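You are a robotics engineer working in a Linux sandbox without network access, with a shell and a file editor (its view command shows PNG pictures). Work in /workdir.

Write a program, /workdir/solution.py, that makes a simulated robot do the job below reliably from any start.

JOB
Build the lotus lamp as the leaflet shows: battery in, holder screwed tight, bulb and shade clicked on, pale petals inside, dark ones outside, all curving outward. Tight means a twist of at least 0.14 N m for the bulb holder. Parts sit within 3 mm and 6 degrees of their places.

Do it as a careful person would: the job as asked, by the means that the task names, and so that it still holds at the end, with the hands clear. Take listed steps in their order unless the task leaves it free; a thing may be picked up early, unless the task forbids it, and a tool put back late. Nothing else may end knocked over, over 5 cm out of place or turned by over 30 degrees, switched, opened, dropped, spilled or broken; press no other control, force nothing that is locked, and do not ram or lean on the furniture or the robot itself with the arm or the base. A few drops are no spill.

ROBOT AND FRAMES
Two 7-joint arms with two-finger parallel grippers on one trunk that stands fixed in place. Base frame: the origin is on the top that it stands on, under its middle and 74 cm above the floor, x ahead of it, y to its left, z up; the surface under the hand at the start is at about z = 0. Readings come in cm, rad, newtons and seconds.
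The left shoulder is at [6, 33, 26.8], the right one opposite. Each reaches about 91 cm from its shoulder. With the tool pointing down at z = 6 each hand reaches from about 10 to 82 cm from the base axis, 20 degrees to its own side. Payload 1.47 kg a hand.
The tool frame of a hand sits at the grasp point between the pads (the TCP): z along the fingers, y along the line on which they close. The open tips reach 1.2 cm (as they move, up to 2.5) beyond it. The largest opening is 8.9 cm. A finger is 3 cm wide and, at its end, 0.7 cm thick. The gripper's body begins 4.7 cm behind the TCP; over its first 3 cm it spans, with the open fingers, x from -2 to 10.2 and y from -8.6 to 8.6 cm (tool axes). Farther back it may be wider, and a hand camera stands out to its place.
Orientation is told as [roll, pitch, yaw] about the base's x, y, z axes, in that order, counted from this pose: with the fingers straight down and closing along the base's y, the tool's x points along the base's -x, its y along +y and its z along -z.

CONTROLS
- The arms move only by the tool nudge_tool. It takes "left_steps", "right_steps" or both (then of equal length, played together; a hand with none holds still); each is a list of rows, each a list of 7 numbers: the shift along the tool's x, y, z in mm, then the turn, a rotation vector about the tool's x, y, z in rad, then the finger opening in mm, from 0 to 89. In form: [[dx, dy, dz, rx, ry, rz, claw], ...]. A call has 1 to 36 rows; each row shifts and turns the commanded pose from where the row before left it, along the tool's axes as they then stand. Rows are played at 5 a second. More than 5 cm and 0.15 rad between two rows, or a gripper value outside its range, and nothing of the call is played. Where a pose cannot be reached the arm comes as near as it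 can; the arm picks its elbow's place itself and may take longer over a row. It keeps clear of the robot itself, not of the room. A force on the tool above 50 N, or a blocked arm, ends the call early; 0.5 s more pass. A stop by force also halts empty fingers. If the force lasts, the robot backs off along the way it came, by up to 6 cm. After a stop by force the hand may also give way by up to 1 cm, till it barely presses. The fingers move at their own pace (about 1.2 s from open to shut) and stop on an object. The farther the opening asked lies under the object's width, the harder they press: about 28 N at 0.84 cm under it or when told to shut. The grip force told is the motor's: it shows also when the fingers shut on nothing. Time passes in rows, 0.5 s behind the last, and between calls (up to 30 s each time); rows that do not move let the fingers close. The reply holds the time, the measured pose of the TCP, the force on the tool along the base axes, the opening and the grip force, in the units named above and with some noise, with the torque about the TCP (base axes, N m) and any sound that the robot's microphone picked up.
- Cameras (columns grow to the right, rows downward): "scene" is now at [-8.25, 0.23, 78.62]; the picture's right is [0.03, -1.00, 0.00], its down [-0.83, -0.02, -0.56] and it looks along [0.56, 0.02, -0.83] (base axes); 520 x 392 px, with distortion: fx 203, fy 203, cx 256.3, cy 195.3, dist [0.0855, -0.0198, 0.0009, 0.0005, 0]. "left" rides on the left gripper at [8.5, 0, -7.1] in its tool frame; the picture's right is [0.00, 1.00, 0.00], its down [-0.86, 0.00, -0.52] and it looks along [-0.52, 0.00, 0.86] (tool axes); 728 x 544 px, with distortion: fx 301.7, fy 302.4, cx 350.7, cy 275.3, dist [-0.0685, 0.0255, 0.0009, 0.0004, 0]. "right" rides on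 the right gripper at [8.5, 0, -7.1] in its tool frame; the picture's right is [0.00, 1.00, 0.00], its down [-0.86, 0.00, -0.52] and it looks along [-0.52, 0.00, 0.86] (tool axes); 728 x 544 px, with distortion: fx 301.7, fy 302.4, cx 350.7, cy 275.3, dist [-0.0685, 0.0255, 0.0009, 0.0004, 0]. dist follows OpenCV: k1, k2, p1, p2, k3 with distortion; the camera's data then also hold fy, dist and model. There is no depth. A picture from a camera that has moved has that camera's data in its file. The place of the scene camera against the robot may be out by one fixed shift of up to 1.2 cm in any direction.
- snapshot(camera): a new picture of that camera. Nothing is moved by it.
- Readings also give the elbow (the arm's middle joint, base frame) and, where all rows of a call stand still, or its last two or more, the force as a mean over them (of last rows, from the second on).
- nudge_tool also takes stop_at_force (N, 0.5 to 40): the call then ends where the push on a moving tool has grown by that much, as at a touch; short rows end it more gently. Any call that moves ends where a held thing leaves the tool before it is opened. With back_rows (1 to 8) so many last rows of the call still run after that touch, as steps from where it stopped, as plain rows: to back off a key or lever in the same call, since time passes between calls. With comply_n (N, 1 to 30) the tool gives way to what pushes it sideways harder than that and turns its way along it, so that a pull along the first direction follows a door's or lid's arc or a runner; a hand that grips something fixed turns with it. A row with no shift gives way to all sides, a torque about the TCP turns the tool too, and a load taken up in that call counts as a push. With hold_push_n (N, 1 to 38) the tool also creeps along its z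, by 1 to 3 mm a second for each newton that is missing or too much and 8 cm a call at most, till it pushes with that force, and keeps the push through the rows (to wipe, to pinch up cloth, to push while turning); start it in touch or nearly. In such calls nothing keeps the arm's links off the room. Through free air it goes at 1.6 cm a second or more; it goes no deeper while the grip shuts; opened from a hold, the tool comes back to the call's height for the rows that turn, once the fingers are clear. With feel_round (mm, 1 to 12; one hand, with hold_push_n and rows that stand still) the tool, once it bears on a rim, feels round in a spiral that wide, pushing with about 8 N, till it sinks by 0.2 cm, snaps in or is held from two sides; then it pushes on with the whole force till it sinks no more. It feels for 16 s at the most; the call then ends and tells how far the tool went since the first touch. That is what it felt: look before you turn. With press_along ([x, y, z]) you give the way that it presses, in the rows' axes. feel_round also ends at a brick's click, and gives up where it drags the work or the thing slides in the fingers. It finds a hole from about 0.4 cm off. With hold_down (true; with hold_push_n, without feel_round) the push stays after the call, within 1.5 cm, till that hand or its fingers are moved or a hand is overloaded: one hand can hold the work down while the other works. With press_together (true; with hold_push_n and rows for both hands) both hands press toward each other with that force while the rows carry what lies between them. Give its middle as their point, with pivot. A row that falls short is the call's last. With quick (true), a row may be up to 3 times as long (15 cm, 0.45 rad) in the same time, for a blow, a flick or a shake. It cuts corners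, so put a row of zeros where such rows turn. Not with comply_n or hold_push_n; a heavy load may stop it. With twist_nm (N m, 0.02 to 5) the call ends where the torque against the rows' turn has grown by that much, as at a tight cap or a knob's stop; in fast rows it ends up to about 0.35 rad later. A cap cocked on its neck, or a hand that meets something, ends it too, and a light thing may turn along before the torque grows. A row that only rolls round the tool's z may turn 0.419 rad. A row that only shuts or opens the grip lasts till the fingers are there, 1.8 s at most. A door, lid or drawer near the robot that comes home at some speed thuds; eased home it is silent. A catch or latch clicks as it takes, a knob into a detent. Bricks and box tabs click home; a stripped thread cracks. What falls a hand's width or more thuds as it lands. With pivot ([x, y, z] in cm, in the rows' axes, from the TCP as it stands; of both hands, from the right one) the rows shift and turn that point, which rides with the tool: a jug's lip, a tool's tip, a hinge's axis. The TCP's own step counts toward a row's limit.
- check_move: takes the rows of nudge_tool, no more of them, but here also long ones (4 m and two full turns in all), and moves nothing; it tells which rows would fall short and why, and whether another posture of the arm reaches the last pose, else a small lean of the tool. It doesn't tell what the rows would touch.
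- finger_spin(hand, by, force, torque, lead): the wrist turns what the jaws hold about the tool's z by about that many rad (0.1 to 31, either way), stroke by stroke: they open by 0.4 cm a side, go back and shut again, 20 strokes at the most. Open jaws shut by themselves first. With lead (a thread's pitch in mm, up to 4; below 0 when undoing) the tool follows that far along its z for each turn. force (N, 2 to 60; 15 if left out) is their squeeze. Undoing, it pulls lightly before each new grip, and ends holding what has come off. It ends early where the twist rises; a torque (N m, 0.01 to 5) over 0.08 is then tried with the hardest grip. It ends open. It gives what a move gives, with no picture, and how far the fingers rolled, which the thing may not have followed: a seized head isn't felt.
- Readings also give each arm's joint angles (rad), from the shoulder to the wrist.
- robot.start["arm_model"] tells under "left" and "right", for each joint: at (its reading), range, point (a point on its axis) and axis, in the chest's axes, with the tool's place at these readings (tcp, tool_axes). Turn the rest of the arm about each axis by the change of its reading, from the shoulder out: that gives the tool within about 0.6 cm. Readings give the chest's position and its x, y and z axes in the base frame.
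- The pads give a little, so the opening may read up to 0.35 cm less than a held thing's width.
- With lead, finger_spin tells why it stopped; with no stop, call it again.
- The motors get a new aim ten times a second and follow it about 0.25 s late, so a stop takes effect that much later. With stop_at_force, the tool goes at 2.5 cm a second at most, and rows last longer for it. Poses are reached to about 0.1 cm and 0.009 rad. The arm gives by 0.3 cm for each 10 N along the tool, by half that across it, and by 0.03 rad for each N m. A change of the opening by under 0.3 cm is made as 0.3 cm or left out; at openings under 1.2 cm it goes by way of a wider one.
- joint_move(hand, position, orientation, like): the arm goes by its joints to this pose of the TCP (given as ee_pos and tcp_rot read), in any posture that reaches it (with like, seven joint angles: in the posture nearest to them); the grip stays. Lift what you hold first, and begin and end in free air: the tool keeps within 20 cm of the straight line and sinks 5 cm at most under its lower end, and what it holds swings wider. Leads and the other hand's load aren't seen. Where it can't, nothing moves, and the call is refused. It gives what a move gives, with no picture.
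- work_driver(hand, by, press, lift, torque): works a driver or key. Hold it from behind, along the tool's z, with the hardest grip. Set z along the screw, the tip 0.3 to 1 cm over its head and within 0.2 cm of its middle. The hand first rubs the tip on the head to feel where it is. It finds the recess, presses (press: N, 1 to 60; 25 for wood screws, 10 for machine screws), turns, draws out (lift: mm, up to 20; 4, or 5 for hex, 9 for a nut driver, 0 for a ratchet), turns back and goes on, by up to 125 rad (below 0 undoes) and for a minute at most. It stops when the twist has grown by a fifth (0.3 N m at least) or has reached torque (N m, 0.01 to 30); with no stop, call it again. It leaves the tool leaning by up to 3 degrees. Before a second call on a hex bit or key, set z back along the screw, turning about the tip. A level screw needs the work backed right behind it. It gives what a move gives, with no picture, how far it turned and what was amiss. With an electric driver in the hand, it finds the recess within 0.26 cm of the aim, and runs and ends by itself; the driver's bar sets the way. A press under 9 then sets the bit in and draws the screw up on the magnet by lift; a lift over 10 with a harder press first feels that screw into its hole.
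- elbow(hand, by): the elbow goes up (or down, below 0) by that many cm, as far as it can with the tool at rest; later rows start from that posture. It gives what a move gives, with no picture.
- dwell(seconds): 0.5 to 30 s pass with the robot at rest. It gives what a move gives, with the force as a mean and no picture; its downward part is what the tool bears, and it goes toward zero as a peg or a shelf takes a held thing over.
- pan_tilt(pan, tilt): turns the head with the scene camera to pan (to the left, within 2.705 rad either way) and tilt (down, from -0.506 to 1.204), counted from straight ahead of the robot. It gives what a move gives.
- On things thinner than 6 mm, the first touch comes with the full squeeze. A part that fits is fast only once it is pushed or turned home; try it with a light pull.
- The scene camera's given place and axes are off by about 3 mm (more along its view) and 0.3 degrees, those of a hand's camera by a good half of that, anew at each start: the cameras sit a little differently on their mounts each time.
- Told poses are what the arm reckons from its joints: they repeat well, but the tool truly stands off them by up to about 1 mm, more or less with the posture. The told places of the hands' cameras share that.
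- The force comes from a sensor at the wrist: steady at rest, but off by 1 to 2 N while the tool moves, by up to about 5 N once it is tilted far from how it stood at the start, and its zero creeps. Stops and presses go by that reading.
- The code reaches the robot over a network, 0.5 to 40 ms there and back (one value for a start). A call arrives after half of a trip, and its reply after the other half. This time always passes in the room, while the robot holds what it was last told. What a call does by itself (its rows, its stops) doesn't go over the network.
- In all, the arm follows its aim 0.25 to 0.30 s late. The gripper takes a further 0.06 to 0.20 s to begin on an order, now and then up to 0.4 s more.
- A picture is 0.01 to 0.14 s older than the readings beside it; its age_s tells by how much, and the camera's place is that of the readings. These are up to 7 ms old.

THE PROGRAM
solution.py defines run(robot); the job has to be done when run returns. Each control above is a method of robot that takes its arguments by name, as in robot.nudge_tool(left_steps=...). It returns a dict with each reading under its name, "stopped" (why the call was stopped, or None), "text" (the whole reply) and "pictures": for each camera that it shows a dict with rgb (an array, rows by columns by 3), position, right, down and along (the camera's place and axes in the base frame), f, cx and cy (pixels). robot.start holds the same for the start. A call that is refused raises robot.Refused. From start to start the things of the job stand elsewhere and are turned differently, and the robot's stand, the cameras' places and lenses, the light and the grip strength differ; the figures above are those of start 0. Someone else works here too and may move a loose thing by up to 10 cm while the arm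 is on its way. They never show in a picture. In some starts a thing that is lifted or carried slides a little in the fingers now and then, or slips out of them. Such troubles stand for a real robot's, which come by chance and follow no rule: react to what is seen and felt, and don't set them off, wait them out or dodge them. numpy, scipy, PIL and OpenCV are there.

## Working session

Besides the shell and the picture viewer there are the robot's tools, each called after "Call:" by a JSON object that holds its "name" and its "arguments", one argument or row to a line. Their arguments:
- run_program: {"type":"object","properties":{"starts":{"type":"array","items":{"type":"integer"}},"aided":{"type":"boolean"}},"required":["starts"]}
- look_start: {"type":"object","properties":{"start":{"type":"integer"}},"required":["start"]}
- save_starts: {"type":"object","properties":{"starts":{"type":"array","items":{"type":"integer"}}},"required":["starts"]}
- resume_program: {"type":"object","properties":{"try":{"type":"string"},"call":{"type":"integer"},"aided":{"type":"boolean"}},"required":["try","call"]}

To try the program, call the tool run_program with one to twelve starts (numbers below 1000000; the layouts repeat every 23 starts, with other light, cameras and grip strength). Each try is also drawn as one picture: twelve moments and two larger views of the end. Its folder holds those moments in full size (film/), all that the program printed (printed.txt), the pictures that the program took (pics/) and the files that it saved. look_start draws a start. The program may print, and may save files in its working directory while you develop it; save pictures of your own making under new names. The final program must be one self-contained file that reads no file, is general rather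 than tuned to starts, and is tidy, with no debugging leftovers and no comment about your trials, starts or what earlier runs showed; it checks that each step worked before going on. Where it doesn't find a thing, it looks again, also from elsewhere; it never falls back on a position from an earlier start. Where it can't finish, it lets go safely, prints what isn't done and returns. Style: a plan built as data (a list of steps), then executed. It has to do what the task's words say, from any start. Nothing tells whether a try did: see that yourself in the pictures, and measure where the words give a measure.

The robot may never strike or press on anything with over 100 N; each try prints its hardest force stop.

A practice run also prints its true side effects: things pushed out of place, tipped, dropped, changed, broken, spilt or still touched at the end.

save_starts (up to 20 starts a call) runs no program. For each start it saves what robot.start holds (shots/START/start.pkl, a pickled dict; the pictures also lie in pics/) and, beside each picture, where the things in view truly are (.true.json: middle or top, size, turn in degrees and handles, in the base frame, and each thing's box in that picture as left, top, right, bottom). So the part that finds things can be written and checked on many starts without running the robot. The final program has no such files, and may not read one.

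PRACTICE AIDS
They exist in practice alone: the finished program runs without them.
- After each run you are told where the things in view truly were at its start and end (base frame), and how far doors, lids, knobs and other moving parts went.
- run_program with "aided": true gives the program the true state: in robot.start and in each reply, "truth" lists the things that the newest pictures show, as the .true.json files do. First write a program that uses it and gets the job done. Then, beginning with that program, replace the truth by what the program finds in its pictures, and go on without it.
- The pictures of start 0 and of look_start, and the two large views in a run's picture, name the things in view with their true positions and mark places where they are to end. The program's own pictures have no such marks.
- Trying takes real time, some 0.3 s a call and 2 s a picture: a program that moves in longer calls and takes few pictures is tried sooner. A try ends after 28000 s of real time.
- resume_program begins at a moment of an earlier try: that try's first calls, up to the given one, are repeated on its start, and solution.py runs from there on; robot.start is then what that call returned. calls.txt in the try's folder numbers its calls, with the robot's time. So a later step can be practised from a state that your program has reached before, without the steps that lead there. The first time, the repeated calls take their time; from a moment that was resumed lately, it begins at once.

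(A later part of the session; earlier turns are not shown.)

```bash
cd /workdir; ls; wc -l src/*.py; cat mk.sh
```

```text
__pycache__
dev
mk.sh
mont.py
pics
runs
shots
solution.py
src
start0
tr.py
v
   120 src/00_head.py
   432 src/10_arms.py
   126 src/20_shapes.py
   202 src/30_views.py
   130 src/35_base.py
   173 src/40_kinds.py
   348 src/45_find.py
   164 src/50_bench.py
   372 src/60_hands.py
   290 src/70_plan.py
  2357 total
#!/bin/bash
cd /workdir; cat "$@" > solution.py; python3 -m py_compile solution.py
```

```bash
cd /workdir; cat src/60_hands.py
```

```text
# ---------------------------------------------------------------------------- getting a part in hand

class Fetcher:
    """Gets parts off the table and into the grasp that they are fitted with."""

    def __init__(self, bench, lamp):
        self.bench, self.lamp = bench, lamp           # lamp: all the parts, fitted, in the frame of its base
        self.failures, self.misses = [], []           # grasps that have failed, and arms that didn't get to the place
        self.pushes = []                              # where parts have been pushed

    def laden(self):
        return next((arm for arm in self.bench.arms if arm.held), None)

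    def fetch(self, home):
        """Returns the arm that holds a part by its end, of the kind that belongs in this place."""
        kind, arm = home.kind, self.laden()
        if arm and arm.held.kind is not kind:
            self.put_down(arm)
            arm = None
        if not arm:
            self.make_way(home)
            arm = self.pick_one(home)
        if not arm.grasp.by_end:
            arm = self.hand_over(arm)
        if kind is BATTERY_KIND and self.upside_down(arm):
            arm.held = turned_over(arm.held)
            arm.grasp = Grasp(arm.grasp.pose, arm.held.pose, kind.width, False)
            arm = self.hand_over(arm)
        if kind is BULB_KIND:
            self.show(arm)
        return arm

    def upside_down(self, arm):
        """Whether the battery's print shows that it is held by its foot."""
        sign = print_upright(arm.look(), arm.pose @ arm.held.pose)
        for angle in (np.pi / 2, 0, np.pi):
            if abs(sign) < 0.05:
                sign += print_upright(self.show(arm, [angle])[-1], arm.pose @ arm.held.pose)
        return sign < -0.03

    def show(self, arm, angles=None):
        """Holds the part up, turned by one of the angles, and inspects it: a petal by its face, a round part between the fingers."""
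        angles = angles or ((0, np.pi, 0.5, -0.5, 2.6, -2.6) if arm.held.kind.is_petal else (1.57, -1.57, 1.3, -1.3, 1.85, -1.85))
        arm.other.rest()
        spot = self.bench.board @ shift(0, 12 * arm.side, 20)
        arm.choose([[spot @ turn(EZ, arm.side * angle) @ inverse(arm.held.pose)] for angle in angles])
        return self.inspect(arm)

    @staticmethod
    def inspect(arm):
        """Has both cameras see how the part sits in the hand; returns the views."""
        middle, views = carry(arm.pose, arm.held.middle), [arm.look()]
        for x, y in ((0, 19), (9, 16), (-9, 16)):
            if len(views) < 2:
                view = arm.other.watch(middle + (x, -y * arm.side, 9), middle, (0, np.pi))
                views += [view] if view else []
        arm.measure(views)
        return views

    def hemmed_in(self, thing, kinds):
        """Whether the thing will lose its good grasps when the parts of these kinds are fitted."""
        def best(points):
            return max([grasp.merit for grasp in rank_grasps(thing, points, self.bench.floor)], default=-9)

        if self.bench.from_lamp(thing) > 25:
            return False
        fixtures = self.bench.fixtures()
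        later = best(np.concatenate([fixtures] + [carry(self.bench.base, part.points) for part in self.lamp if part.kind in kinds]))
        return later < 1 and later < best(fixtures) - 0.2

    def make_way(self, home):
        """Sets aside the loose parts of other kinds that lie where a part is to be fitted, or would be hemmed in."""
        column = cKDTree(home.points[:, :2])
        for thing in list(self.bench.loose):
            if thing.kind is not home.kind and thing in self.bench.loose:
                high = thing.points[thing.points[:, 2] > 4.2, :2]
                if column.query(high)[0].min(initial=9) < 0.5 or self.hemmed_in(thing, KINDS[:KINDS.index(thing.kind)]):
                    choice = self.choose([thing])
                    if choice:
                        self.put_down(self.pick(*choice))

    def pick_one(self, home):
        """Picks up the handiest part for this place; if there is none, it sets aside or pushes what it can, to make one."""
        bench, kind = self.bench, home.kind

        def uncovered(group):
            return [thing for thing in group if not covering(thing, bench.loose)]

        def promising(group):
            return [thing for thing in uncovered(group)
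                    if sum(cdist([pose[:3, 3]], thing.points).min() < 3.5 for pose in self.failures) < 3]

        for _ in range(4):
            things = [thing for thing in bench.loose if thing.kind is kind]
            if not things:
                raise Missing(f'no {kind.name} is to be seen')
            covers = [cover for thing in things for cover in covering(thing, bench.loose)]
            covers += [upper for cover in covers for upper in covering(cover, bench.loose)]
            neighbours = [other for other in bench.loose for thing in things
                          if other is not thing and cKDTree(thing.points).query(other.points)[0].min() < 2]
            for group, place in ((promising(things), home), (promising(covers), None), (promising(neighbours), None),
                                 (promising(things), None), (None, None), (things, home), (covers + things, None)):
                choice = group and self.choose(group, place)
                if choice and place:
                    return self.pick(*choice)
                if choice:
                    self.put_down(self.pick(*choice), across=choice[1] in things)
                if choice or group is None and any(self.push(thing) for thing in uncovered(things + covers)):
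                    break
            else:
                break
        raise Missing(f'no {kind.name} can be grasped')

    def choose(self, things, home=None):
        """The best arm, thing, grasp and path, to fit the thing at its home or just to move it; None if there is none.

        Things near the lamp go first, before it grows over them.
        """
        bench, scored, fitting = self.bench, [], dict.fromkeys(self.bench.arms, 0.0)
        for arm in bench.arms if home else ():
            ends = [home.pose @ place @ end for place in (shift(), shift(0, 3, 6.5)) for end in home.kind.end_grasps()]
            fitting[arm] = arm.postures(ends)[1].min(1).reshape(2, -1).max(0).min() + 6 * self.misses.count(arm)
        urgent = {thing: len(things) > 1 and self.hemmed_in(thing, KINDS[:KINDS.index(thing.kind) + 1]) for thing in things}
        for rank, thing in enumerate(sorted(urgent, key=lambda thing: (not urgent[thing], bench.from_lamp(thing)))):
            ranked = rank_grasps(thing, bench.solids(thing), bench.floor)
            cover = sum(overlap(thing, other)[0] for other in covering(thing, bench.loose))
            for arm in bench.arms:
                grasps = [grasp for grasp in ranked if arm.may_reach(grasp.pose) and arm.side * thing.middle[1] > -22]
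                grasps = [grasp for grasp in grasps[:30] + grasps[30::max(1, len(grasps) // 60)]
                          if not home or leads_on(thing.kind, grasp)]
                strains = arm.postures([grasp.pose for grasp in grasps])[1].min(1) if grasps else []
                for grasp, strain in zip(grasps, strains):
                    misses = sum(apart(grasp.pose, pose)[0] < 1.5 for pose in self.failures)
                    cost = 0.4 * (strain + fitting[arm if grasp.by_end else arm.other]) + 0.6 * misses + 6 * cover
                    cost += 0.05 * rank - 1.5 * urgent[thing] - 0.01 * min(arm.side * thing.middle[1], 10)
                    scored += [(grasp.merit - cost, arm, thing, grasp)] if np.isfinite(cost) else []
            scored.sort(key=lambda entry: -entry[0])
            if scored and scored[0][0] > 1.2:
                choice = self.first_in_reach(scored)
                if choice:
                    return choice
                scored = []
        return self.first_in_reach(scored)

    def first_in_reach(self, scored):
        for _, arm, thing, grasp in scored[:6] + scored[6:80:5]:
            arm.other.rest()
            for path in self.approaches(grasp):
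                if arm.way(path[0], path[1:]) is not None:
                    return arm, thing, grasp, path
        return None

    def approaches(self, grasp):
        """Paths into the grasp that begin where the open hand is clear of everything.

        The first is straight; the second leans, which spares the elbow when the part is near or far.
        """
        solids, centre = self.bench.solids(), shift(*grasp.pose[:3, 3])
        solids = solids[(solids[:, 2] > 5) & (np.linalg.norm(solids - grasp.pose[:3, 3], axis=1) < 35)]
        for lean in [0] + [0.35] * int(centre[0, 3] < 36) + [-0.35] * int(centre[0, 3] > 56):
            poses = [centre @ turn(EY, lean) @ inverse(centre) @ grasp.pose @ shift(z=-back) for back in (11, 14, 17)]
            clear = (pose for pose in poses if box_gaps(hand_boxes(FULL_OPEN), carry(inverse(pose), solids)).min(initial=9) > 1.5)
            yield [next(clear, poses[-1]), grasp.pose @ shift(z=-4.5), grasp.pose]

    def pick(self, arm, thing, grasp, path):
        """Takes the thing, looking at it twice on the way down, and lifts it."""
        bench, hold, views = self.bench, grasp.hold, []
        arm.travel(path, FULL_OPEN)
        for reaches in ((12, 8, 5, 3, 2, 2), (7, 5, 3, 2, 2)):
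            if views:
                arm.grip(grasp.opening)
                self.approach(arm, thing.pose @ inverse(hold) @ shift(z=-4.5), thing)
            view = arm.look()
            views.append(bench.before(view, thing))
            seen = settle(thing, views, reaches, (0.4, 0.1))
            full = filled(seen, views[-1:])[1] > (0.5 if thing.kind.is_petal else 0.35)
            if seen.support < 0.3 or not full or np.linalg.norm(seen.middle - thing.middle) > 1.3:
                self.failures.append(grasp.pose)
                raise Changed(f'the {thing.kind.name} is not where it was', thing.middle)
            rivals = [] if thing.kind is BATTERY_KIND else [settle(turned_over(seen), views, (14, 10, 7, 5, 3, 2, 2))]
            thing.pose = foremost([seen] + rivals, 0.07).pose
            if thing.pose is not seen.pose:
                raise Trouble(f'the {thing.kind.name} lies the other way round')
            if len(views) == 1 and not bench.fresh and bench.surprising(view, thing.middle):
                raise Changed(f'something has come to lie near the {thing.kind.name}', thing.middle)
        goal = thing.pose @ inverse(hold)
        room = headroom(goal @ shift(z=tip_reach(grasp.width)), grasp.width, grasp.opening, bench.floor)
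        goal = shift(z=np.clip(0.05 - room, 0, 0.3)) @ goal
        bench.fresh = False
        arm.slide(goal @ shift(z=-3.5), must=True)
        short = arm.feel(goal, 4)
        if short > 0.7 or not self.squeeze(arm, thing.kind, grasp.width):
            self.failures.append(grasp.pose)
            raise Changed(f'the {thing.kind.name} was missed', thing.middle)
        hold = inverse(arm.pose) @ thing.pose if short else hold
        bench.loose.remove(thing)
        bench.update()
        arm.held, arm.grasp = Thing(thing.kind, hold), grasp
        lifted = shift(z=3.5 if thing.pose[2, 2] > 0.8 else 2) @ arm.target
        if arm.slide(lifted, step=0.5, stop_at_force=7):
            arm.check()
            self.failures.append(grasp.pose)
            raise Changed(f'the {thing.kind.name} is stuck', bench.release(arm).middle)
        arm.slide(lifted @ shift(z=-3), shift(z=1) @ path[0])
        arm.check()
        return arm

    @staticmethod
    def approach(arm, goal, thing):
        if arm.ease(goal, 3):
            raise Changed(f'something is in the way to the {thing.kind.name}', thing.middle)

    @staticmethod
    def squeeze(arm, kind, width):
        """Shuts the fingers on a part of this width, no harder than it bears; whether they hold it."""
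        arm.grip(max(width - kind.squeeze, 0.15))
        if arm.grip_force < 6 and width > 1:
            arm.grip(arm.opening - 0.31)
        return arm.holds and -0.55 < arm.width - width < 0.45

    def hand_over(self, giver):
        """Passes the part to the other hand, which takes it by its end."""
        taker, kind = giver.other, giver.held.kind
        taker.rest()
        ends = self.hold_out(giver, list(second_grasps(kind, giver.grasp)))
        views = [giver.look()]
        if not giver.make_out(views):
            views = self.inspect(giver)
        goals = [giver.pose @ giver.held.pose @ end for end in ends]
        best = next((i for i, goal in enumerate(goals) if taker.travel([goal @ shift(z=-7), goal], kind.width + 1.6)), None)
        if best is None:
            raise Trouble(f'the {taker.name} hand finds no way to the {kind.name}')
        giver.measure(views + [taker.look()])
        part = giver.pose @ giver.held.pose
        goal = part @ ends[best]
        taker.slide(goal @ shift(z=-4.3), must=True)
        if taker.feel(goal, 4, 0.6) > 1.0 or not self.squeeze(taker, kind, kind.width):
            raise Trouble(f'the {taker.name} hand missed the {kind.name}')
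        giver.grip(giver.grasp.width + 1.5)
        taker.held, taker.grasp = Thing(kind, inverse(taker.pose) @ part), Grasp(goal, inverse(ends[best]), kind.width, True)
        giver.held = None
        giver.slide(giver.target @ shift(z=-3))
        giver.slide(giver.target @ shift(z=-5), opening=FULL_OPEN)
        taker.measure([giver.look(), taker.look()])
        giver.rest()
        return taker

    def hold_out(self, giver, ends):
        """Holds the part out to the other hand, and returns that hand's end grasps, the handiest first."""
        hold, kind = giver.held.pose, giver.held.kind
        if not ends:
            raise Awkward(f'the {kind.name} is not held so that it can be passed on')
        tips = hold @ kind.tips
        offer = inverse(aim(-tips[:3, 2], (-0.2, 0, 1), tips[:3, 3]))
        head_on = tips[2, 2] < -0.8
        options = list(itertools.product((12, 0) if head_on else (17, 12), (0.08, 0.25) if head_on else (0.55, 0.8), (0, 0.6, -0.6)))
        poses = [aim((0, -giver.side * np.cos(rise), np.sin(rise)), -EZ, carry(self.bench.board, (0, giver.side * y, 22)))
                 @ turn(EZ, roll) @ offer for y, rise, roll in options]
        costs = giver.other.postures([pose @ hold @ end for pose in poses for end in ends])[1].min(1).reshape(len(poses), -1)
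        costs += [0 if kind.is_petal else 8 * abs((hold @ end)[1, 1]) for end in ends]
        best = giver.choose([[pose] for pose in poses], costs.min(1) + [abs(roll) - 0.1 * y for y, _, roll in options], 8)
        if best is None:
            raise Awkward(f'the hands find no place to pass the {kind.name}')
        return [ends[i] for i in np.argsort(costs[best])[:4]]

    def push(self, thing):
        """Pushes a part to a handier spot with the sides of the fingertips; whether there was a way."""
        bench, arm, plans, costs = self.bench, self.bench.arm_for(thing.middle), [], []
        for way in map(heading, np.arange(0, 6.2, np.pi / 6)):
            for pose, opening, length in self.strokes(thing, way) if way[0] > -0.1 or thing.middle[0] > 35 else ():
                repeats = sum(np.linalg.norm(pose[:3, 3] - spot) < 1.5 for spot in self.pushes)
                cost = 3 * repeats + 0.4 * (opening == 0) - self.prospect(arm, thing, length * way)
                corner = shift(1.5, 0, tip_reach(opening))
                for lean, flip in itertools.product((0, 0.35), (0, np.pi)):
                    start, end = (pose @ shift(x) @ corner @ turn(EY, -lean) @ inverse(corner) @ turn(EZ, flip)
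                                  for x in (-0.8, length))
                    plans.append(([shift(z=9) @ start, start, end], opening, pose[:3, 3], length * way))
                    costs.append(5 * (cost + lean) + arm.postures([start])[1].min())
        arm.other.rest()
        best = arm.choose([path for path, *_ in plans], np.array(costs), 12) if plans else None
        if best is None:
            return False
        (_, start, _), opening, spot, move = plans[best]
        self.failures, bench.fresh = [], False
        self.pushes.append(spot)
        arm.grip(opening)
        arm.slide(shift(z=4) @ start, must=True)
        if arm.feel(start, 3) < 0.4:
            arm.feel(shift(*move + 0.8 * unit(move)) @ arm.target, 6, 9, 0.3)
            arm.slide(shift(*-0.5 * unit(move)) @ arm.target)
        arm.slide(shift(z=9) @ arm.target, step=1.5)
        bench.search(thing.middle + move / 2)
        return True

    def strokes(self, thing, way):
        """Level strokes that push the thing this way and touch nothing else: pose at the touch, opening and length."""
        ground = thing.middle + lattice((-12, 12, 61), (-12, 12, 61), (0, 0, 1))
        ground[:, 2] = self.bench.floor(ground) - 0.15
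        solids = np.r_[self.bench.solids(thing), ground]
        solids = solids[np.linalg.norm(solids - thing.middle, axis=1) < 30]
        for height, opening in itertools.product(np.arange(0.15, thing.points[:, 2].max() - 0.6, 0.89), (3, 0)):
            pose = aim(-EZ, way, np.r_[thing.middle[:2], height + tip_reach(opening)])
            boxes = np.r_[hand_boxes(opening), np.sort(hand_boxes(opening) * (-1, 1, 1), 1)]
            touch = sweep(boxes, carry(inverse(pose), thing.points), -0.05)[0].min(initial=99)
            enters, leaves = sweep(boxes, carry(inverse(pose), solids), 0.25)
            free = enters[leaves > touch - 0.8].min(initial=99) - touch
            lengths = [length for length in sorted({min(free, 2.5), min(free, 5)}) if length > 1.5 and touch < 0.5]
            lengths = [length for length in lengths if sweep(boxes, carry(inverse(pose), self.pushed(thing, length * way).points),
                                                             -0.05)[0].min(initial=99) < touch + length + 0.7]
            if lengths:
                return [(pose @ shift(touch), opening, length) for length in lengths]
        return []

    def pushed(self, thing, move):
        """The thing as it would lie after this move, level and on the floor."""
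        across = thing.pose[:3, 0]
        level = spin(np.cross(across, unit(across * (1, 1, 0))) * thing.kind.is_petal)
        moved = Thing(thing.kind, frame(level, thing.middle + move) @ shift(*-thing.middle) @ thing.pose)
        moved.pose[2, 3] -= (moved.points[:, 2] - self.bench.floor(moved.points)).min()
        return moved

    def prospect(self, arm, thing, move):
        """How good a grasp is to be had on the thing once it is pushed by this move, less for what it would run into."""
        bench, solids = self.bench, self.bench.solids(thing)
        swept = np.concatenate([thing.points + share * move for share in (0.25, 0.5, 0.75, 1)])
        gaps, nearest = cKDTree(solids[:, :2]).query(swept[:, :2], 3)
        blocked = ((gaps < 0.5) & (solids[nearest, 2] > swept[:, 2:] + 0.3)).any(1).mean()
        floor, grasps = bench.floor(swept), rank_grasps(self.pushed(thing, move), solids, bench.floor)[:12]
        strains = arm.postures([grasp.pose for grasp in grasps])[1].min(1) if grasps else []
        merit = max([grasp.merit - 0.4 * strain for grasp, strain in zip(grasps, strains)] + [-1])
        return merit - 30 * (blocked + np.mean(floor < 0)) - 3 * np.mean(swept[:, 2] < floor - 0.3) + 0.05 * np.linalg.norm(move)

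    def put_down(self, arm, across=False):
        """Lays the part on a free spot of the board or of the table beside it; with across, where the other hand gets at it."""
        bench, thing = self.bench, arm.held
        level = frame(arm.grasp.pose[:3, :3])
        if arm.grasp.by_end:
            level = frame(FINGERS_DOWN) @ turn(EX, 0.8 * np.sign(thing.pose[1, 1]) * thing.kind.is_petal)
        fingers = lattice((-1.5, 1.5, 3), (-arm.width / 2 - 2, arm.width / 2 + 2, 9), (tip_reach(arm.width), 0, 1))
        taken = cKDTree(bench.solids()[:, :2])
        wanted = [other.points[:, :2] for other in bench.loose if not other.kind.is_petal]
        wanted = cKDTree(np.concatenate(wanted + [[bench.base[:2, 3]]]))
        spots = carry(bench.board, lattice((-10, 16, 14), (-40, 48, 45), (0, 0, 1)))
        spots[:, 2] = bench.floor(spots)
        goals, costs = [], []
        for yaw in np.arange(0, 6.2, np.pi / 6):
            pose = turn(EZ, yaw) @ level
            points = carry(pose, np.r_[thing.points[::4], fingers])
            origin = np.r_[carry(pose, thing.middle)[:2], points[:, 2].min()]
            placed = spots[:, None] + points - origin
            room = np.minimum(taken.query(placed[..., :2], distance_upper_bound=3)[0],
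                              wanted.query(placed[..., :2], distance_upper_bound=6)[0] - 2.5).min(1).clip(max=3)
            uneven = np.ptp(bench.floor(placed.reshape(-1, 3)).reshape(len(spots), -1), axis=1) > 0
            from_lamp = np.linalg.norm(spots - bench.base[:3, 3], axis=1)
            cost = 0.03 * np.linalg.norm(spots - arm.pose[:3, 3], axis=1) - 3 * room - 0.4 * from_lamp.clip(max=21)
            cost += 9 * uneven - 2 * spots[:, 2] + 0.5 * np.maximum(-arm.side * spots[:, 1] - 20, 0)
            cost += across * 0.5 * np.clip(arm.side * spots[:, 1] - 8, 0, 12)
            for i in np.argsort(cost)[:2]:
                goals.append(shift(*spots[i] - origin) @ pose)
                costs.append(cost[i])
        arm.other.rest()
        best = arm.choose([[shift(z=12) @ goal, goal] for goal in goals], np.array(costs), 12)
        if best is None:
            raise Trouble(f'there is no place to put the {thing.kind.name} down')
        arm.slide(shift(z=4) @ goals[best], must=True)
        if arm.feel(goals[best], 3) > 1.5:
            raise Changed(f'something is in the way of laying the {thing.kind.name} down', carry(goals[best], thing.middle))
        spot = bench.release(arm).middle
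        arm.slide(arm.target @ shift(z=-6), shift(z=6) @ arm.target @ shift(z=-6))
        bench.search(spot)
```

```bash
cd /workdir; cat src/00_head.py src/40_kinds.py src/50_bench.py
```

```text
"""Builds the lotus lamp with two arms, from parts that lie scattered over the board.

Lengths are in cm, angles in rad, and a pose is a 4 x 4 matrix in the base frame.
"""
import copy
import functools
import itertools
from dataclasses import dataclass

import cv2
import numpy as np
from scipy import ndimage
from scipy.spatial import cKDTree
from scipy.spatial.distance import cdist
from scipy.spatial.transform import Rotation

cv2.setNumThreads(1)

# ---------------------------------------------------------------------------- geometry

EX, EY, EZ = np.eye(3)
FINGERS_DOWN = np.diag([-1.0, 1.0, -1.0])


class Trouble(Exception):
    """An attempt failed; the step may be tried afresh."""


class Changed(Trouble):
    """Things near a spot are not as they were believed to be."""

    def __init__(self, message, spot):
        super().__init__(message)
        self.spot = spot


class Refusal(Trouble):
    """The robot has refused a call."""


class Awkward(Trouble):
    """A part is held in a way that is of no use."""


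class Misfit(Trouble):
    """A part doesn't go into its place."""


class Missing(Trouble):
    """None of the known parts will do."""


def unit(v):
    v = np.asarray(v, float)
    return v / np.maximum(np.linalg.norm(v, axis=-1, keepdims=True), 1e-9)


def spin(vector):
    return Rotation.from_rotvec(vector).as_matrix()


def unspin(matrix):
    return Rotation.from_matrix(matrix).as_rotvec()


def frame(axes=np.eye(3), origin=(0, 0, 0)):
    pose = np.eye(4)
    pose[:3, :3], pose[:3, 3] = axes, origin
    return pose


def shift(x=0.0, y=0.0, z=0.0):
    return frame(origin=(x, y, z))


def turn(axis, angle):
    return frame(spin(np.asarray(axis, float) * angle))


def inverse(pose):
    return frame(pose[:3, :3].T, -pose[:3, :3].T @ pose[:3, 3])


def carry(pose, points):
    return np.asarray(points) @ pose[:3, :3].T + pose[:3, 3]


def aim(z, x, origin=(0, 0, 0)):
    """The pose with this z axis whose x axis lies nearest to x."""
    z = unit(z)
    y = unit(np.cross(z, x))
    return frame(np.c_[np.cross(y, z), y, z], origin)


def yaw_of(pose):
    return np.arctan2(pose[1, 0], pose[0, 0])


def heading(angle):
    return np.array([np.cos(angle), np.sin(angle), 0.0])


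def tool_pose(origin, roll=0.0, pitch=0.0, yaw=0.0):
    return frame(Rotation.from_euler('xyz', [roll, pitch, yaw]).as_matrix() @ FINGERS_DOWN, origin)


def apart(a, b):
    """Distance and angle between two poses."""
    return np.linalg.norm(a[:3, 3] - b[:3, 3]), np.linalg.norm(unspin(a[:3, :3].T @ b[:3, :3]))


def angle_between(a, b):
    return np.arccos(np.clip(unit(a) @ unit(b), -1, 1))


def blend(a, b, share):
    axes = a[:3, :3] @ spin(share * unspin(a[:3, :3].T @ b[:3, :3]))
    return frame(axes, a[:3, 3] + share * (b[:3, 3] - a[:3, 3]))


# ---------------------------------------------------------------------------- parts and grasps

@dataclass(eq=False)
class Kind:
    """A kind of part and the ways to hold it."""
    name: str
    shape: Shape
    squeeze: float            # how far under the part's width the fingers are sent
    tips: np.ndarray          # where the fingertips are in the end grasp, the one that the part is fitted with
    width: float              # the part's width there
    sides: list               # other grasps: middle of the pads, closing axis (None: any), width, merit

    is_petal = property(lambda self: isinstance(self.shape, Petal))
    count = property(lambda self: 8 if self.is_petal else 1)

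    def end_grasps(self, lean=0.0):
        """Tool poses in the part's frame. The tool may lean, in the plane of its pads."""
        centre = self.tips @ shift(z=-1.5 - (0 if self.is_petal else 1.2 * abs(lean)))
        return [centre @ turn(EZ, roll) @ turn(EY, lean) @ shift(z=1.5 - tip_reach(self.width))
                for roll in np.arange(0, 6.2, np.pi if self.is_petal else np.pi / 6)]


def round_kind(name, shape, squeeze, tips, width, sides):
    sides = [(z * EZ, None, across, merit) for z, across, merit in sides] + [(shape.middle, EZ, 2 * shape.middle[2], -0.8)]
    return Kind(name, shape, squeeze, aim(-EZ, EX, tips * EZ), width, sides)


def petal_kind(name, shape):
    pinch, tip = (shape.section(share)[:3, 3] for share in (0.66, 1))
    sides = [(z * EZ, EX, 1.6, merit) for z, merit in ((0.4, 0.25), (-0.1, 0.1), (-0.6, -0.3))] + [(0.4 * EZ, EY, 0.8, 0.0)]
    sides += [(shape.section(share)[:3, 3], EX, 2 * shape.half_width, merit)
              for share, merit in ((0.22, -0.3), (0.33, 0.0), (0.43, 0.0), (0.6, -0.2))]
    sides += [(shape.section(share)[:3, 3], shape.section(share)[:3, 1], 0.55, 0.1) for share in (0.2, 0.4)]
    return Kind(name, shape, 0.42, aim(pinch - tip, EX, pinch), 0.55, sides)


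BATTERY_KIND = round_kind('battery', BATTERY, 0.7, 1.9, 3.0, [(0.0, 3.0, 0), (1.7, 3.0, -0.6)])
HOLDER_KIND = round_kind('holder', HOLDER, 0.8, 1.6, 4.8, [(-0.2, 4.8, 0), (1.5, 4.8, -0.6)])
BULB_KIND = round_kind('bulb', BULB, 0.5, 1.9, 2.0, [(0.05, 1.6, 0), (2.6, 2.0, -0.6), (3.8, 2.0, -0.6)])
SHADE_KIND = round_kind('shade', SHADE, 0.6, 4.0, 4.5, [(z, 4.5, -0.6 * (z > 2)) for z in (0.4, 1.2, 1.9, 3.2, 4.3, 5.4)])
PALE_KIND, DARK_KIND = petal_kind('pale petal', PALE), petal_kind('dark petal', DARK)
KINDS = [BATTERY_KIND, HOLDER_KIND, BULB_KIND, SHADE_KIND, PALE_KIND, DARK_KIND]


@dataclass(eq=False)
class Thing:
    """A part, where it was last seen, and how well the pictures bore that out."""
    kind: Kind
    pose: np.ndarray
    support: float = 1.0

    points = property(lambda self: carry(self.pose, self.kind.shape.skin))
    middle = property(lambda self: carry(self.pose, self.kind.shape.middle))


@dataclass(eq=False)
class Grasp:
    """A tool pose on a part, and the part's pose in the tool frame there."""
    pose: np.ndarray
    hold: np.ndarray
    width: float
    by_end: bool
    opening: float = 0.0
    merit: float = 0.0


@functools.lru_cache(None)
def hand_points(width):
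    return np.concatenate([lattice(*[(a, b, int((b - a) / (0.6 if high[2] > -2 else 1.5)) + 2) for a, b in zip(low, high)])
                           for low, high in hand_boxes(width)])


def second_grasps(kind, grasp):
    """The end grasps that stay clear of a hand which has this grasp on the part, across its length."""
    points = hand_points(round(grasp.width, 1))
    points = points[np.linalg.norm(points - (grasp.hold @ kind.tips)[:3, 3], axis=1) < 12]
    boxes = np.r_[hand_boxes(kind.width), hand_boxes(kind.width + 1.6)]
    ends = kind.end_grasps() if abs(grasp.hold[1, 2]) < 0.8 else []
    return (end for end in ends if box_gaps(boxes, carry(inverse(grasp.hold @ end), points)).min() > 0.1)


@functools.lru_cache(500)
def leads_on(kind, grasp):
    """Whether a part in this grasp can be fitted, at once or by the other hand."""
    return grasp.by_end or next(second_grasps(kind, grasp), None) is not None


def headroom(tips, width, opening, floor):
    """How far the fingertips, in this frame, are above the floor on their way from the opening to the width."""
    corners = carry(tips, [(x, side * y / 2, 0) for x in (-1.4, 0, 1.4) for side in (-1, 1) for y in (width, opening + 1.4)])
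    return (corners[:, 2] - floor(corners)).min()


TILTS = (0, 0.3, -0.3, 0.6, -0.6)


def closings(pose, axis):
    """Lines on which the fingers may close about a part, each with its cost."""
    if axis is None:
        across = unit(np.cross(pose[:3, 2], EZ))
        return [(spin(angle * pose[:3, 2]) @ across, 0.0) for angle in (0, 0.4, -0.4)]
    exact = pose[:3, :3] @ axis
    level = unit(exact * (1, 1, 0))
    lines = [(exact, 0.0)] + [(unit(exact + share * (level - exact)), 0.7 * share * abs(exact[2]))
                              for share in (0.25, 0.5, 1) if 0.08 / share < abs(exact[2]) < 0.6 / share]
    return lines + [(spin(yaw * EZ) @ lines[-1][0], lines[-1][1] + 0.35) for yaw in (0.25, -0.25)]


def grasp_poses(thing, floor):
    """Ways to take the thing as it lies, whatever is around it: the fingertips' frame, the width, and the merit."""
    kind, pose = thing.kind, thing.pose
    upright = pose[2, 2] > (0.8 if kind.is_petal else 0.87)
    if upright:
        for lean in (0, 0.35, -0.35) if kind.is_petal else (0, 0.3, -0.3, 0.55, -0.55):
            ends = kind.end_grasps(lean)
            for end in ends[:len(ends) // 2]:
                yield pose @ end @ shift(z=tip_reach(kind.width)), kind.width, 1.0 - 1.5 * abs(lean), True
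        if not kind.is_petal:
            return
    if pose[2, 2] < -0.87 and not kind.is_petal:
        for roll, lean in itertools.product(np.arange(0, 3, np.pi / 6), (0, 0.3, -0.3)):
            yield pose @ turn(EZ, roll) @ turn(EY, lean) @ shift(z=1.3), kind.width, 1.0 - 1.5 * abs(lean), False
        return
    edges = carry(pose, kind.shape.marks)
    for spot, axis, usual, merit in kind.sides:
        for (closing, cost), tilt in itertools.product(closings(pose, axis), (0.85, -0.85) if upright else TILTS):
            along = spin(tilt * closing) @ unit(closing[2] * closing - EZ)
            if along[2] > -0.62:
                continue
            axes = aim(along, np.cross(closing, along), carry(pose, spot))
            local = carry(inverse(axes), edges)
            beyond = np.maximum(np.abs(local[:, 0]), local[:, 2]) - 1.5
            local, widest = local[beyond < 0], np.ptp(local[beyond < 0.35, 1])
            low, high = local[:, 1].min(), local[:, 1].max()
            if not -0.6 < high - low - usual < 0.4 or widest > high - low + 0.25:
                continue
            contact = max(local[np.abs(local[:, 1] - y) < 0.1, 2].mean() for y in (low, high))
            tips = axes @ shift(0, (low + high) / 2, contact)
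            deepest = min(1.2, (headroom(tips, high - low, high - low + 1.1, floor) - 0.1) / -along[2])
            for bite in [bite for bite, need in ((deepest, 0.15), (0.4, 0.65)) if deepest > need]:
                yield (tips @ shift(z=bite), high - low,
                       merit - cost + min(bite, 0.8, 3 * bite - 0.7) - 1.2 * (1 + along[2]) - 0.15 * abs(tilt), False)


def rank_grasps(thing, obstacles, floor):
    """The grasps that have room, best first."""
    own, grasps = thing.points, []
    near = obstacles[np.linalg.norm(obstacles - thing.middle, axis=1) < 22]
    for tips, width, merit, by_end in grasp_poses(thing, floor):
        pose = tips @ shift(z=-tip_reach(width))
        shut, back = hand_boxes(width), inverse(pose)
        if not by_end and box_gaps(shut, carry(back, own)).min() < -0.12:
            continue
        local = carry(back, near)
        local = local[(local[:, 2] < 3.3) & (np.abs(local[:, 1]) < width / 2 + 2.8 + 4 * (local[:, 2] < -1.2))
                      & (np.abs(local[:, 0]) < np.where(local[:, 2] < -3.9, 11.2, 2.3))]
        for flip in (np.eye(4), turn(EZ, np.pi)):
            gaps = []
            for margin in (0.7, 0.4):
                wide = hand_boxes(width + 2 * margin)
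                swept = np.stack([np.minimum(shut[:, 0], wide[:, 0]), np.maximum(shut[:, 1], wide[:, 1])], 1)
                swept[:, 0, 2] = -40
                gaps.append((min(margin, box_gaps(swept, carry(flip, local)).min(initial=9)), margin))
                if gaps[-1][0] > 0.4:
                    break
            gap, margin = max(gaps)
            if gap > 0:
                hold = flip @ back @ thing.pose
                in_sight = 0.1 * np.clip(carry(hold, thing.kind.shape.middle)[0], -1, 1)
                grasps.append(Grasp(pose @ flip, hold, width, by_end, width + 2 * margin, merit + 1.6 * gap + in_sight))
    return sorted(grasps, key=lambda grasp: -grasp.merit)


# ---------------------------------------------------------------------------- what is on the table

class Bench:
    """What is known of the table: the lamp's base, the loose parts and the parts that are fitted."""

    def __init__(self, body):
        self.body, self.arms = body, list(body.arms.values())
        self.board, self.base, self.loose, self.fitted = None, None, [], []
        self.surveyed, self.fresh = False, False      # fresh: nothing was touched since the last stock was taken

    def arm_for(self, spot):
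        return self.body.arms['left' if spot[1] > 0 else 'right']

    def floor(self, points):
        """The height of the board or the table under the points."""
        return floor_height(carry(inverse(self.board), points))

    def from_lamp(self, thing):
        return np.linalg.norm((thing.middle - self.base[:3, 3])[:2])

    def fixtures(self):
        return np.r_[carry(self.board, FIXTURES), carry(self.base, BASE_POINTS)]

    def solids(self, without=None):
        """Points on all that stands or lies on the table."""
        things = [thing.points for thing in self.loose + self.fitted if thing is not without]
        return np.concatenate([self.fixtures()] + things)

    def update(self):
        """Tells the arms what to keep clear of."""
        blanket = lattice((28, 66, 20), (-48, 48, 49), (3.5, 0, 1))
        if not self.surveyed:
            blanket[np.abs(blanket[:, 1] - self.board[1, 3]) > 17, 2] = 13
        self.body.obstacles = cKDTree(np.r_[self.solids(), blanket])
        self.body.corner = carry(self.board, ROOM_CORNER)
        self.body.wood = carry(self.board, BOARD)

    def keep_high(self):
        """Keeps the arms high up and their elbows in, while nothing is known of the room."""
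        self.body.obstacles = cKDTree(lattice((10, 66, 29), (-48, 48, 49), (16, 0, 1)))
        self.body.corner = np.array([-16, -54, 1.0])

    def locate(self):
        """Finds the lamp's base and, by looking at it, how each hand camera sits and how it renders colours."""
        pictures = self.body.robot.start['pictures']
        base = find_base([View(pictures[arm.name]) for arm in self.arms])
        for y in (8, -8, 22, -22):
            if base is None:
                self.keep_high()
                arm = self.arm_for((0, y))
                view = arm.watch((45, y, 40), (45, y, 0))
                base = view and find_base([view])
        if base is None:
            raise Trouble("the lamp's base is not to be seen")
        self.board = self.base = base
        self.update()
        bases, top = [], carry(self.base, SOCKET_TOP * EZ)
        for arm in self.arms:
            arm.other.rest()
            views = [arm.watch(top + 20 * EZ - 5 * heading(angle), top, [angle + np.pi / 2])
                     for angle in arm.side * np.array([1.6, np.pi, -1.6])]
            base, arm.mount = calibrate(self.base, [view for view in views if view])
            bases.append(base)
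        self.board = self.base = blend(*bases, 0.5)
        for arm, base in zip(self.arms, bases):
            arm.offset = (self.base - base)[:3, 3]
            arm.target = shift(*arm.offset) @ arm.target

    def follow_base(self, view):
        """Corrects the place of the lamp's base, which slides when it is pushed; whether the view bears it out."""
        def moved(base):
            return [Thing(thing.kind, base @ inverse(self.base) @ thing.pose) for thing in self.fitted]

        def fit(base):
            clear = view.behind(moved(base))
            return fit_base(base, [clear], 0.2) if len(RIMS.edges(clear, RIMS, base)[0]) > 30 else (base, 0.0)

        base, support = fit(self.base)
        found = find_base([view], yaw_of(self.base)) if support < 0.6 else None
        if found is not None:
            far, clearer = fit(found)
            base, support = (far, clearer) if clearer > max(support + 0.1, 0.52) else (base, support)
        if support > 0.45:
            for thing, there in zip(self.fitted, moved(base)):
                thing.pose = there.pose
            self.base = base
            self.update()
        return support > 0.45

    def look_for_base(self):
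        """Has an empty hand look at the lamp's base, from one side after another, until it is made out."""
        arm = next(arm for arm in self.arms[::-1] if not arm.held)
        top = carry(self.base, SOCKET_TOP * EZ)
        arm.other.rest()
        for x, y, z in ((0, 0, 26), (10, 12, 19), (-6, 15, 19)):
            view = arm.watch(top + (x, y * arm.side, z), top)
            if view and self.follow_base(view):
                return

    def take_stock(self, views, centre, span, margin):
        """Notes the loose parts that the views show within the span about the centre.

        Those that were known near the rim of that field, or outside of it, are kept.
        """
        def inside(thing):
            return (np.abs(thing.middle[:2] - centre) < np.subtract(span, margin)).all()

        def merged(found):
            return found + [thing for thing in self.loose if not inside(thing) and not any(alike(thing, other) for other in found)]

        def lacking(found):
            there = merged(found) + self.fitted + [arm.held for arm in self.arms if arm.held]
            return [kind for kind in KINDS if sum(thing.kind is kind for thing in there) < kind.count]

        self.loose = merged(detect([view for view in views if view], self.board, (centre - span, centre + span), lacking,
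                                   self.fitted, [thing for thing in self.loose if inside(thing)]))
        self.fresh = self.surveyed = True
        self.update()

    def survey(self, height=30, aside=0):
        """Looks over the whole board and its surroundings, from above."""
        views = []
        for arm in self.arms[::-1]:
            arm.other.rest()
            rows = ((-7, (9, 25, 39)), (3, (33, 17, 0)), (13, (9, 25, 39)))
            for x, y in [(x, y + aside) for x, columns in rows for y in columns if y or arm.side < 0]:
                eye, spot = carry(self.board, [(x, arm.side * y, height), (1.3 * x - 1, arm.side * y, 0)])
                views.append(arm.watch(eye, spot, (-2.2, -np.pi / 2, -0.9)))
        self.take_stock(views, self.board[:2, 3] + (-1, 0), np.array([26, 55 + aside]), 0)

    def search(self, spot):
        """Looks afresh at the surroundings of the spot."""
        arm = self.arm_for(spot)
        arm = arm.other if arm.held else arm
        arm.other.rest()
        middle = np.r_[np.clip(spot[:2] - self.board[:2, 3], (-8, -42), (12, 42)) + self.board[:2, 3], 0]
        views = [arm.watch(middle + (x, y, 31), (spot[0] + x / 2, spot[1] + y / 2, 0))
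                 for x, y in ((-5, -7), (5, -7), (5, 7), (-5, 7))]
        self.take_stock(views, spot[:2], np.array([19, 19]), 8)

    def release(self, arm):
        """Opens the hand a little and returns the part, which is then loose."""
        thing = Thing(arm.held.kind, arm.pose @ arm.held.pose)
        self.loose.append(thing)
        self.fresh, arm.held = False, None
        arm.grip(arm.width + 1.2)
        self.update()
        return thing

    def before(self, view, thing):
        """The view without the tall parts that stand before the thing."""
        top, distance = thing.points[:, 2].max(), np.linalg.norm(thing.middle - view.place)
        return view.behind([other for other in self.loose + self.fitted if other is not thing
                            and other.points[:, 2].max() > top + 1
                            and np.linalg.norm(other.points - view.place, axis=1).min() < distance - 1])

    def surprising(self, view, spot):
        """Whether the view shows a petal near the spot that isn't known to be there."""
        ground = spot + lattice((-7, 7, 29), (-7, 7, 29), (0, 0, 1))
        local = carry(inverse(self.board), ground)
        pixels = view.project(ground)
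        purple = (view.colours(pixels)[:, 0] > 0.35) & (sample(view.behind(self.loose + self.fitted).free, pixels) > 0)
        purple &= (np.abs(local[:, 1]) < 51) & ((local[:, 0] > -16) | (np.abs(local[:, 1]) > 27))
        return ndimage.binary_erosion(purple.reshape(29, 29), np.ones((3, 3))).sum() > 3
```

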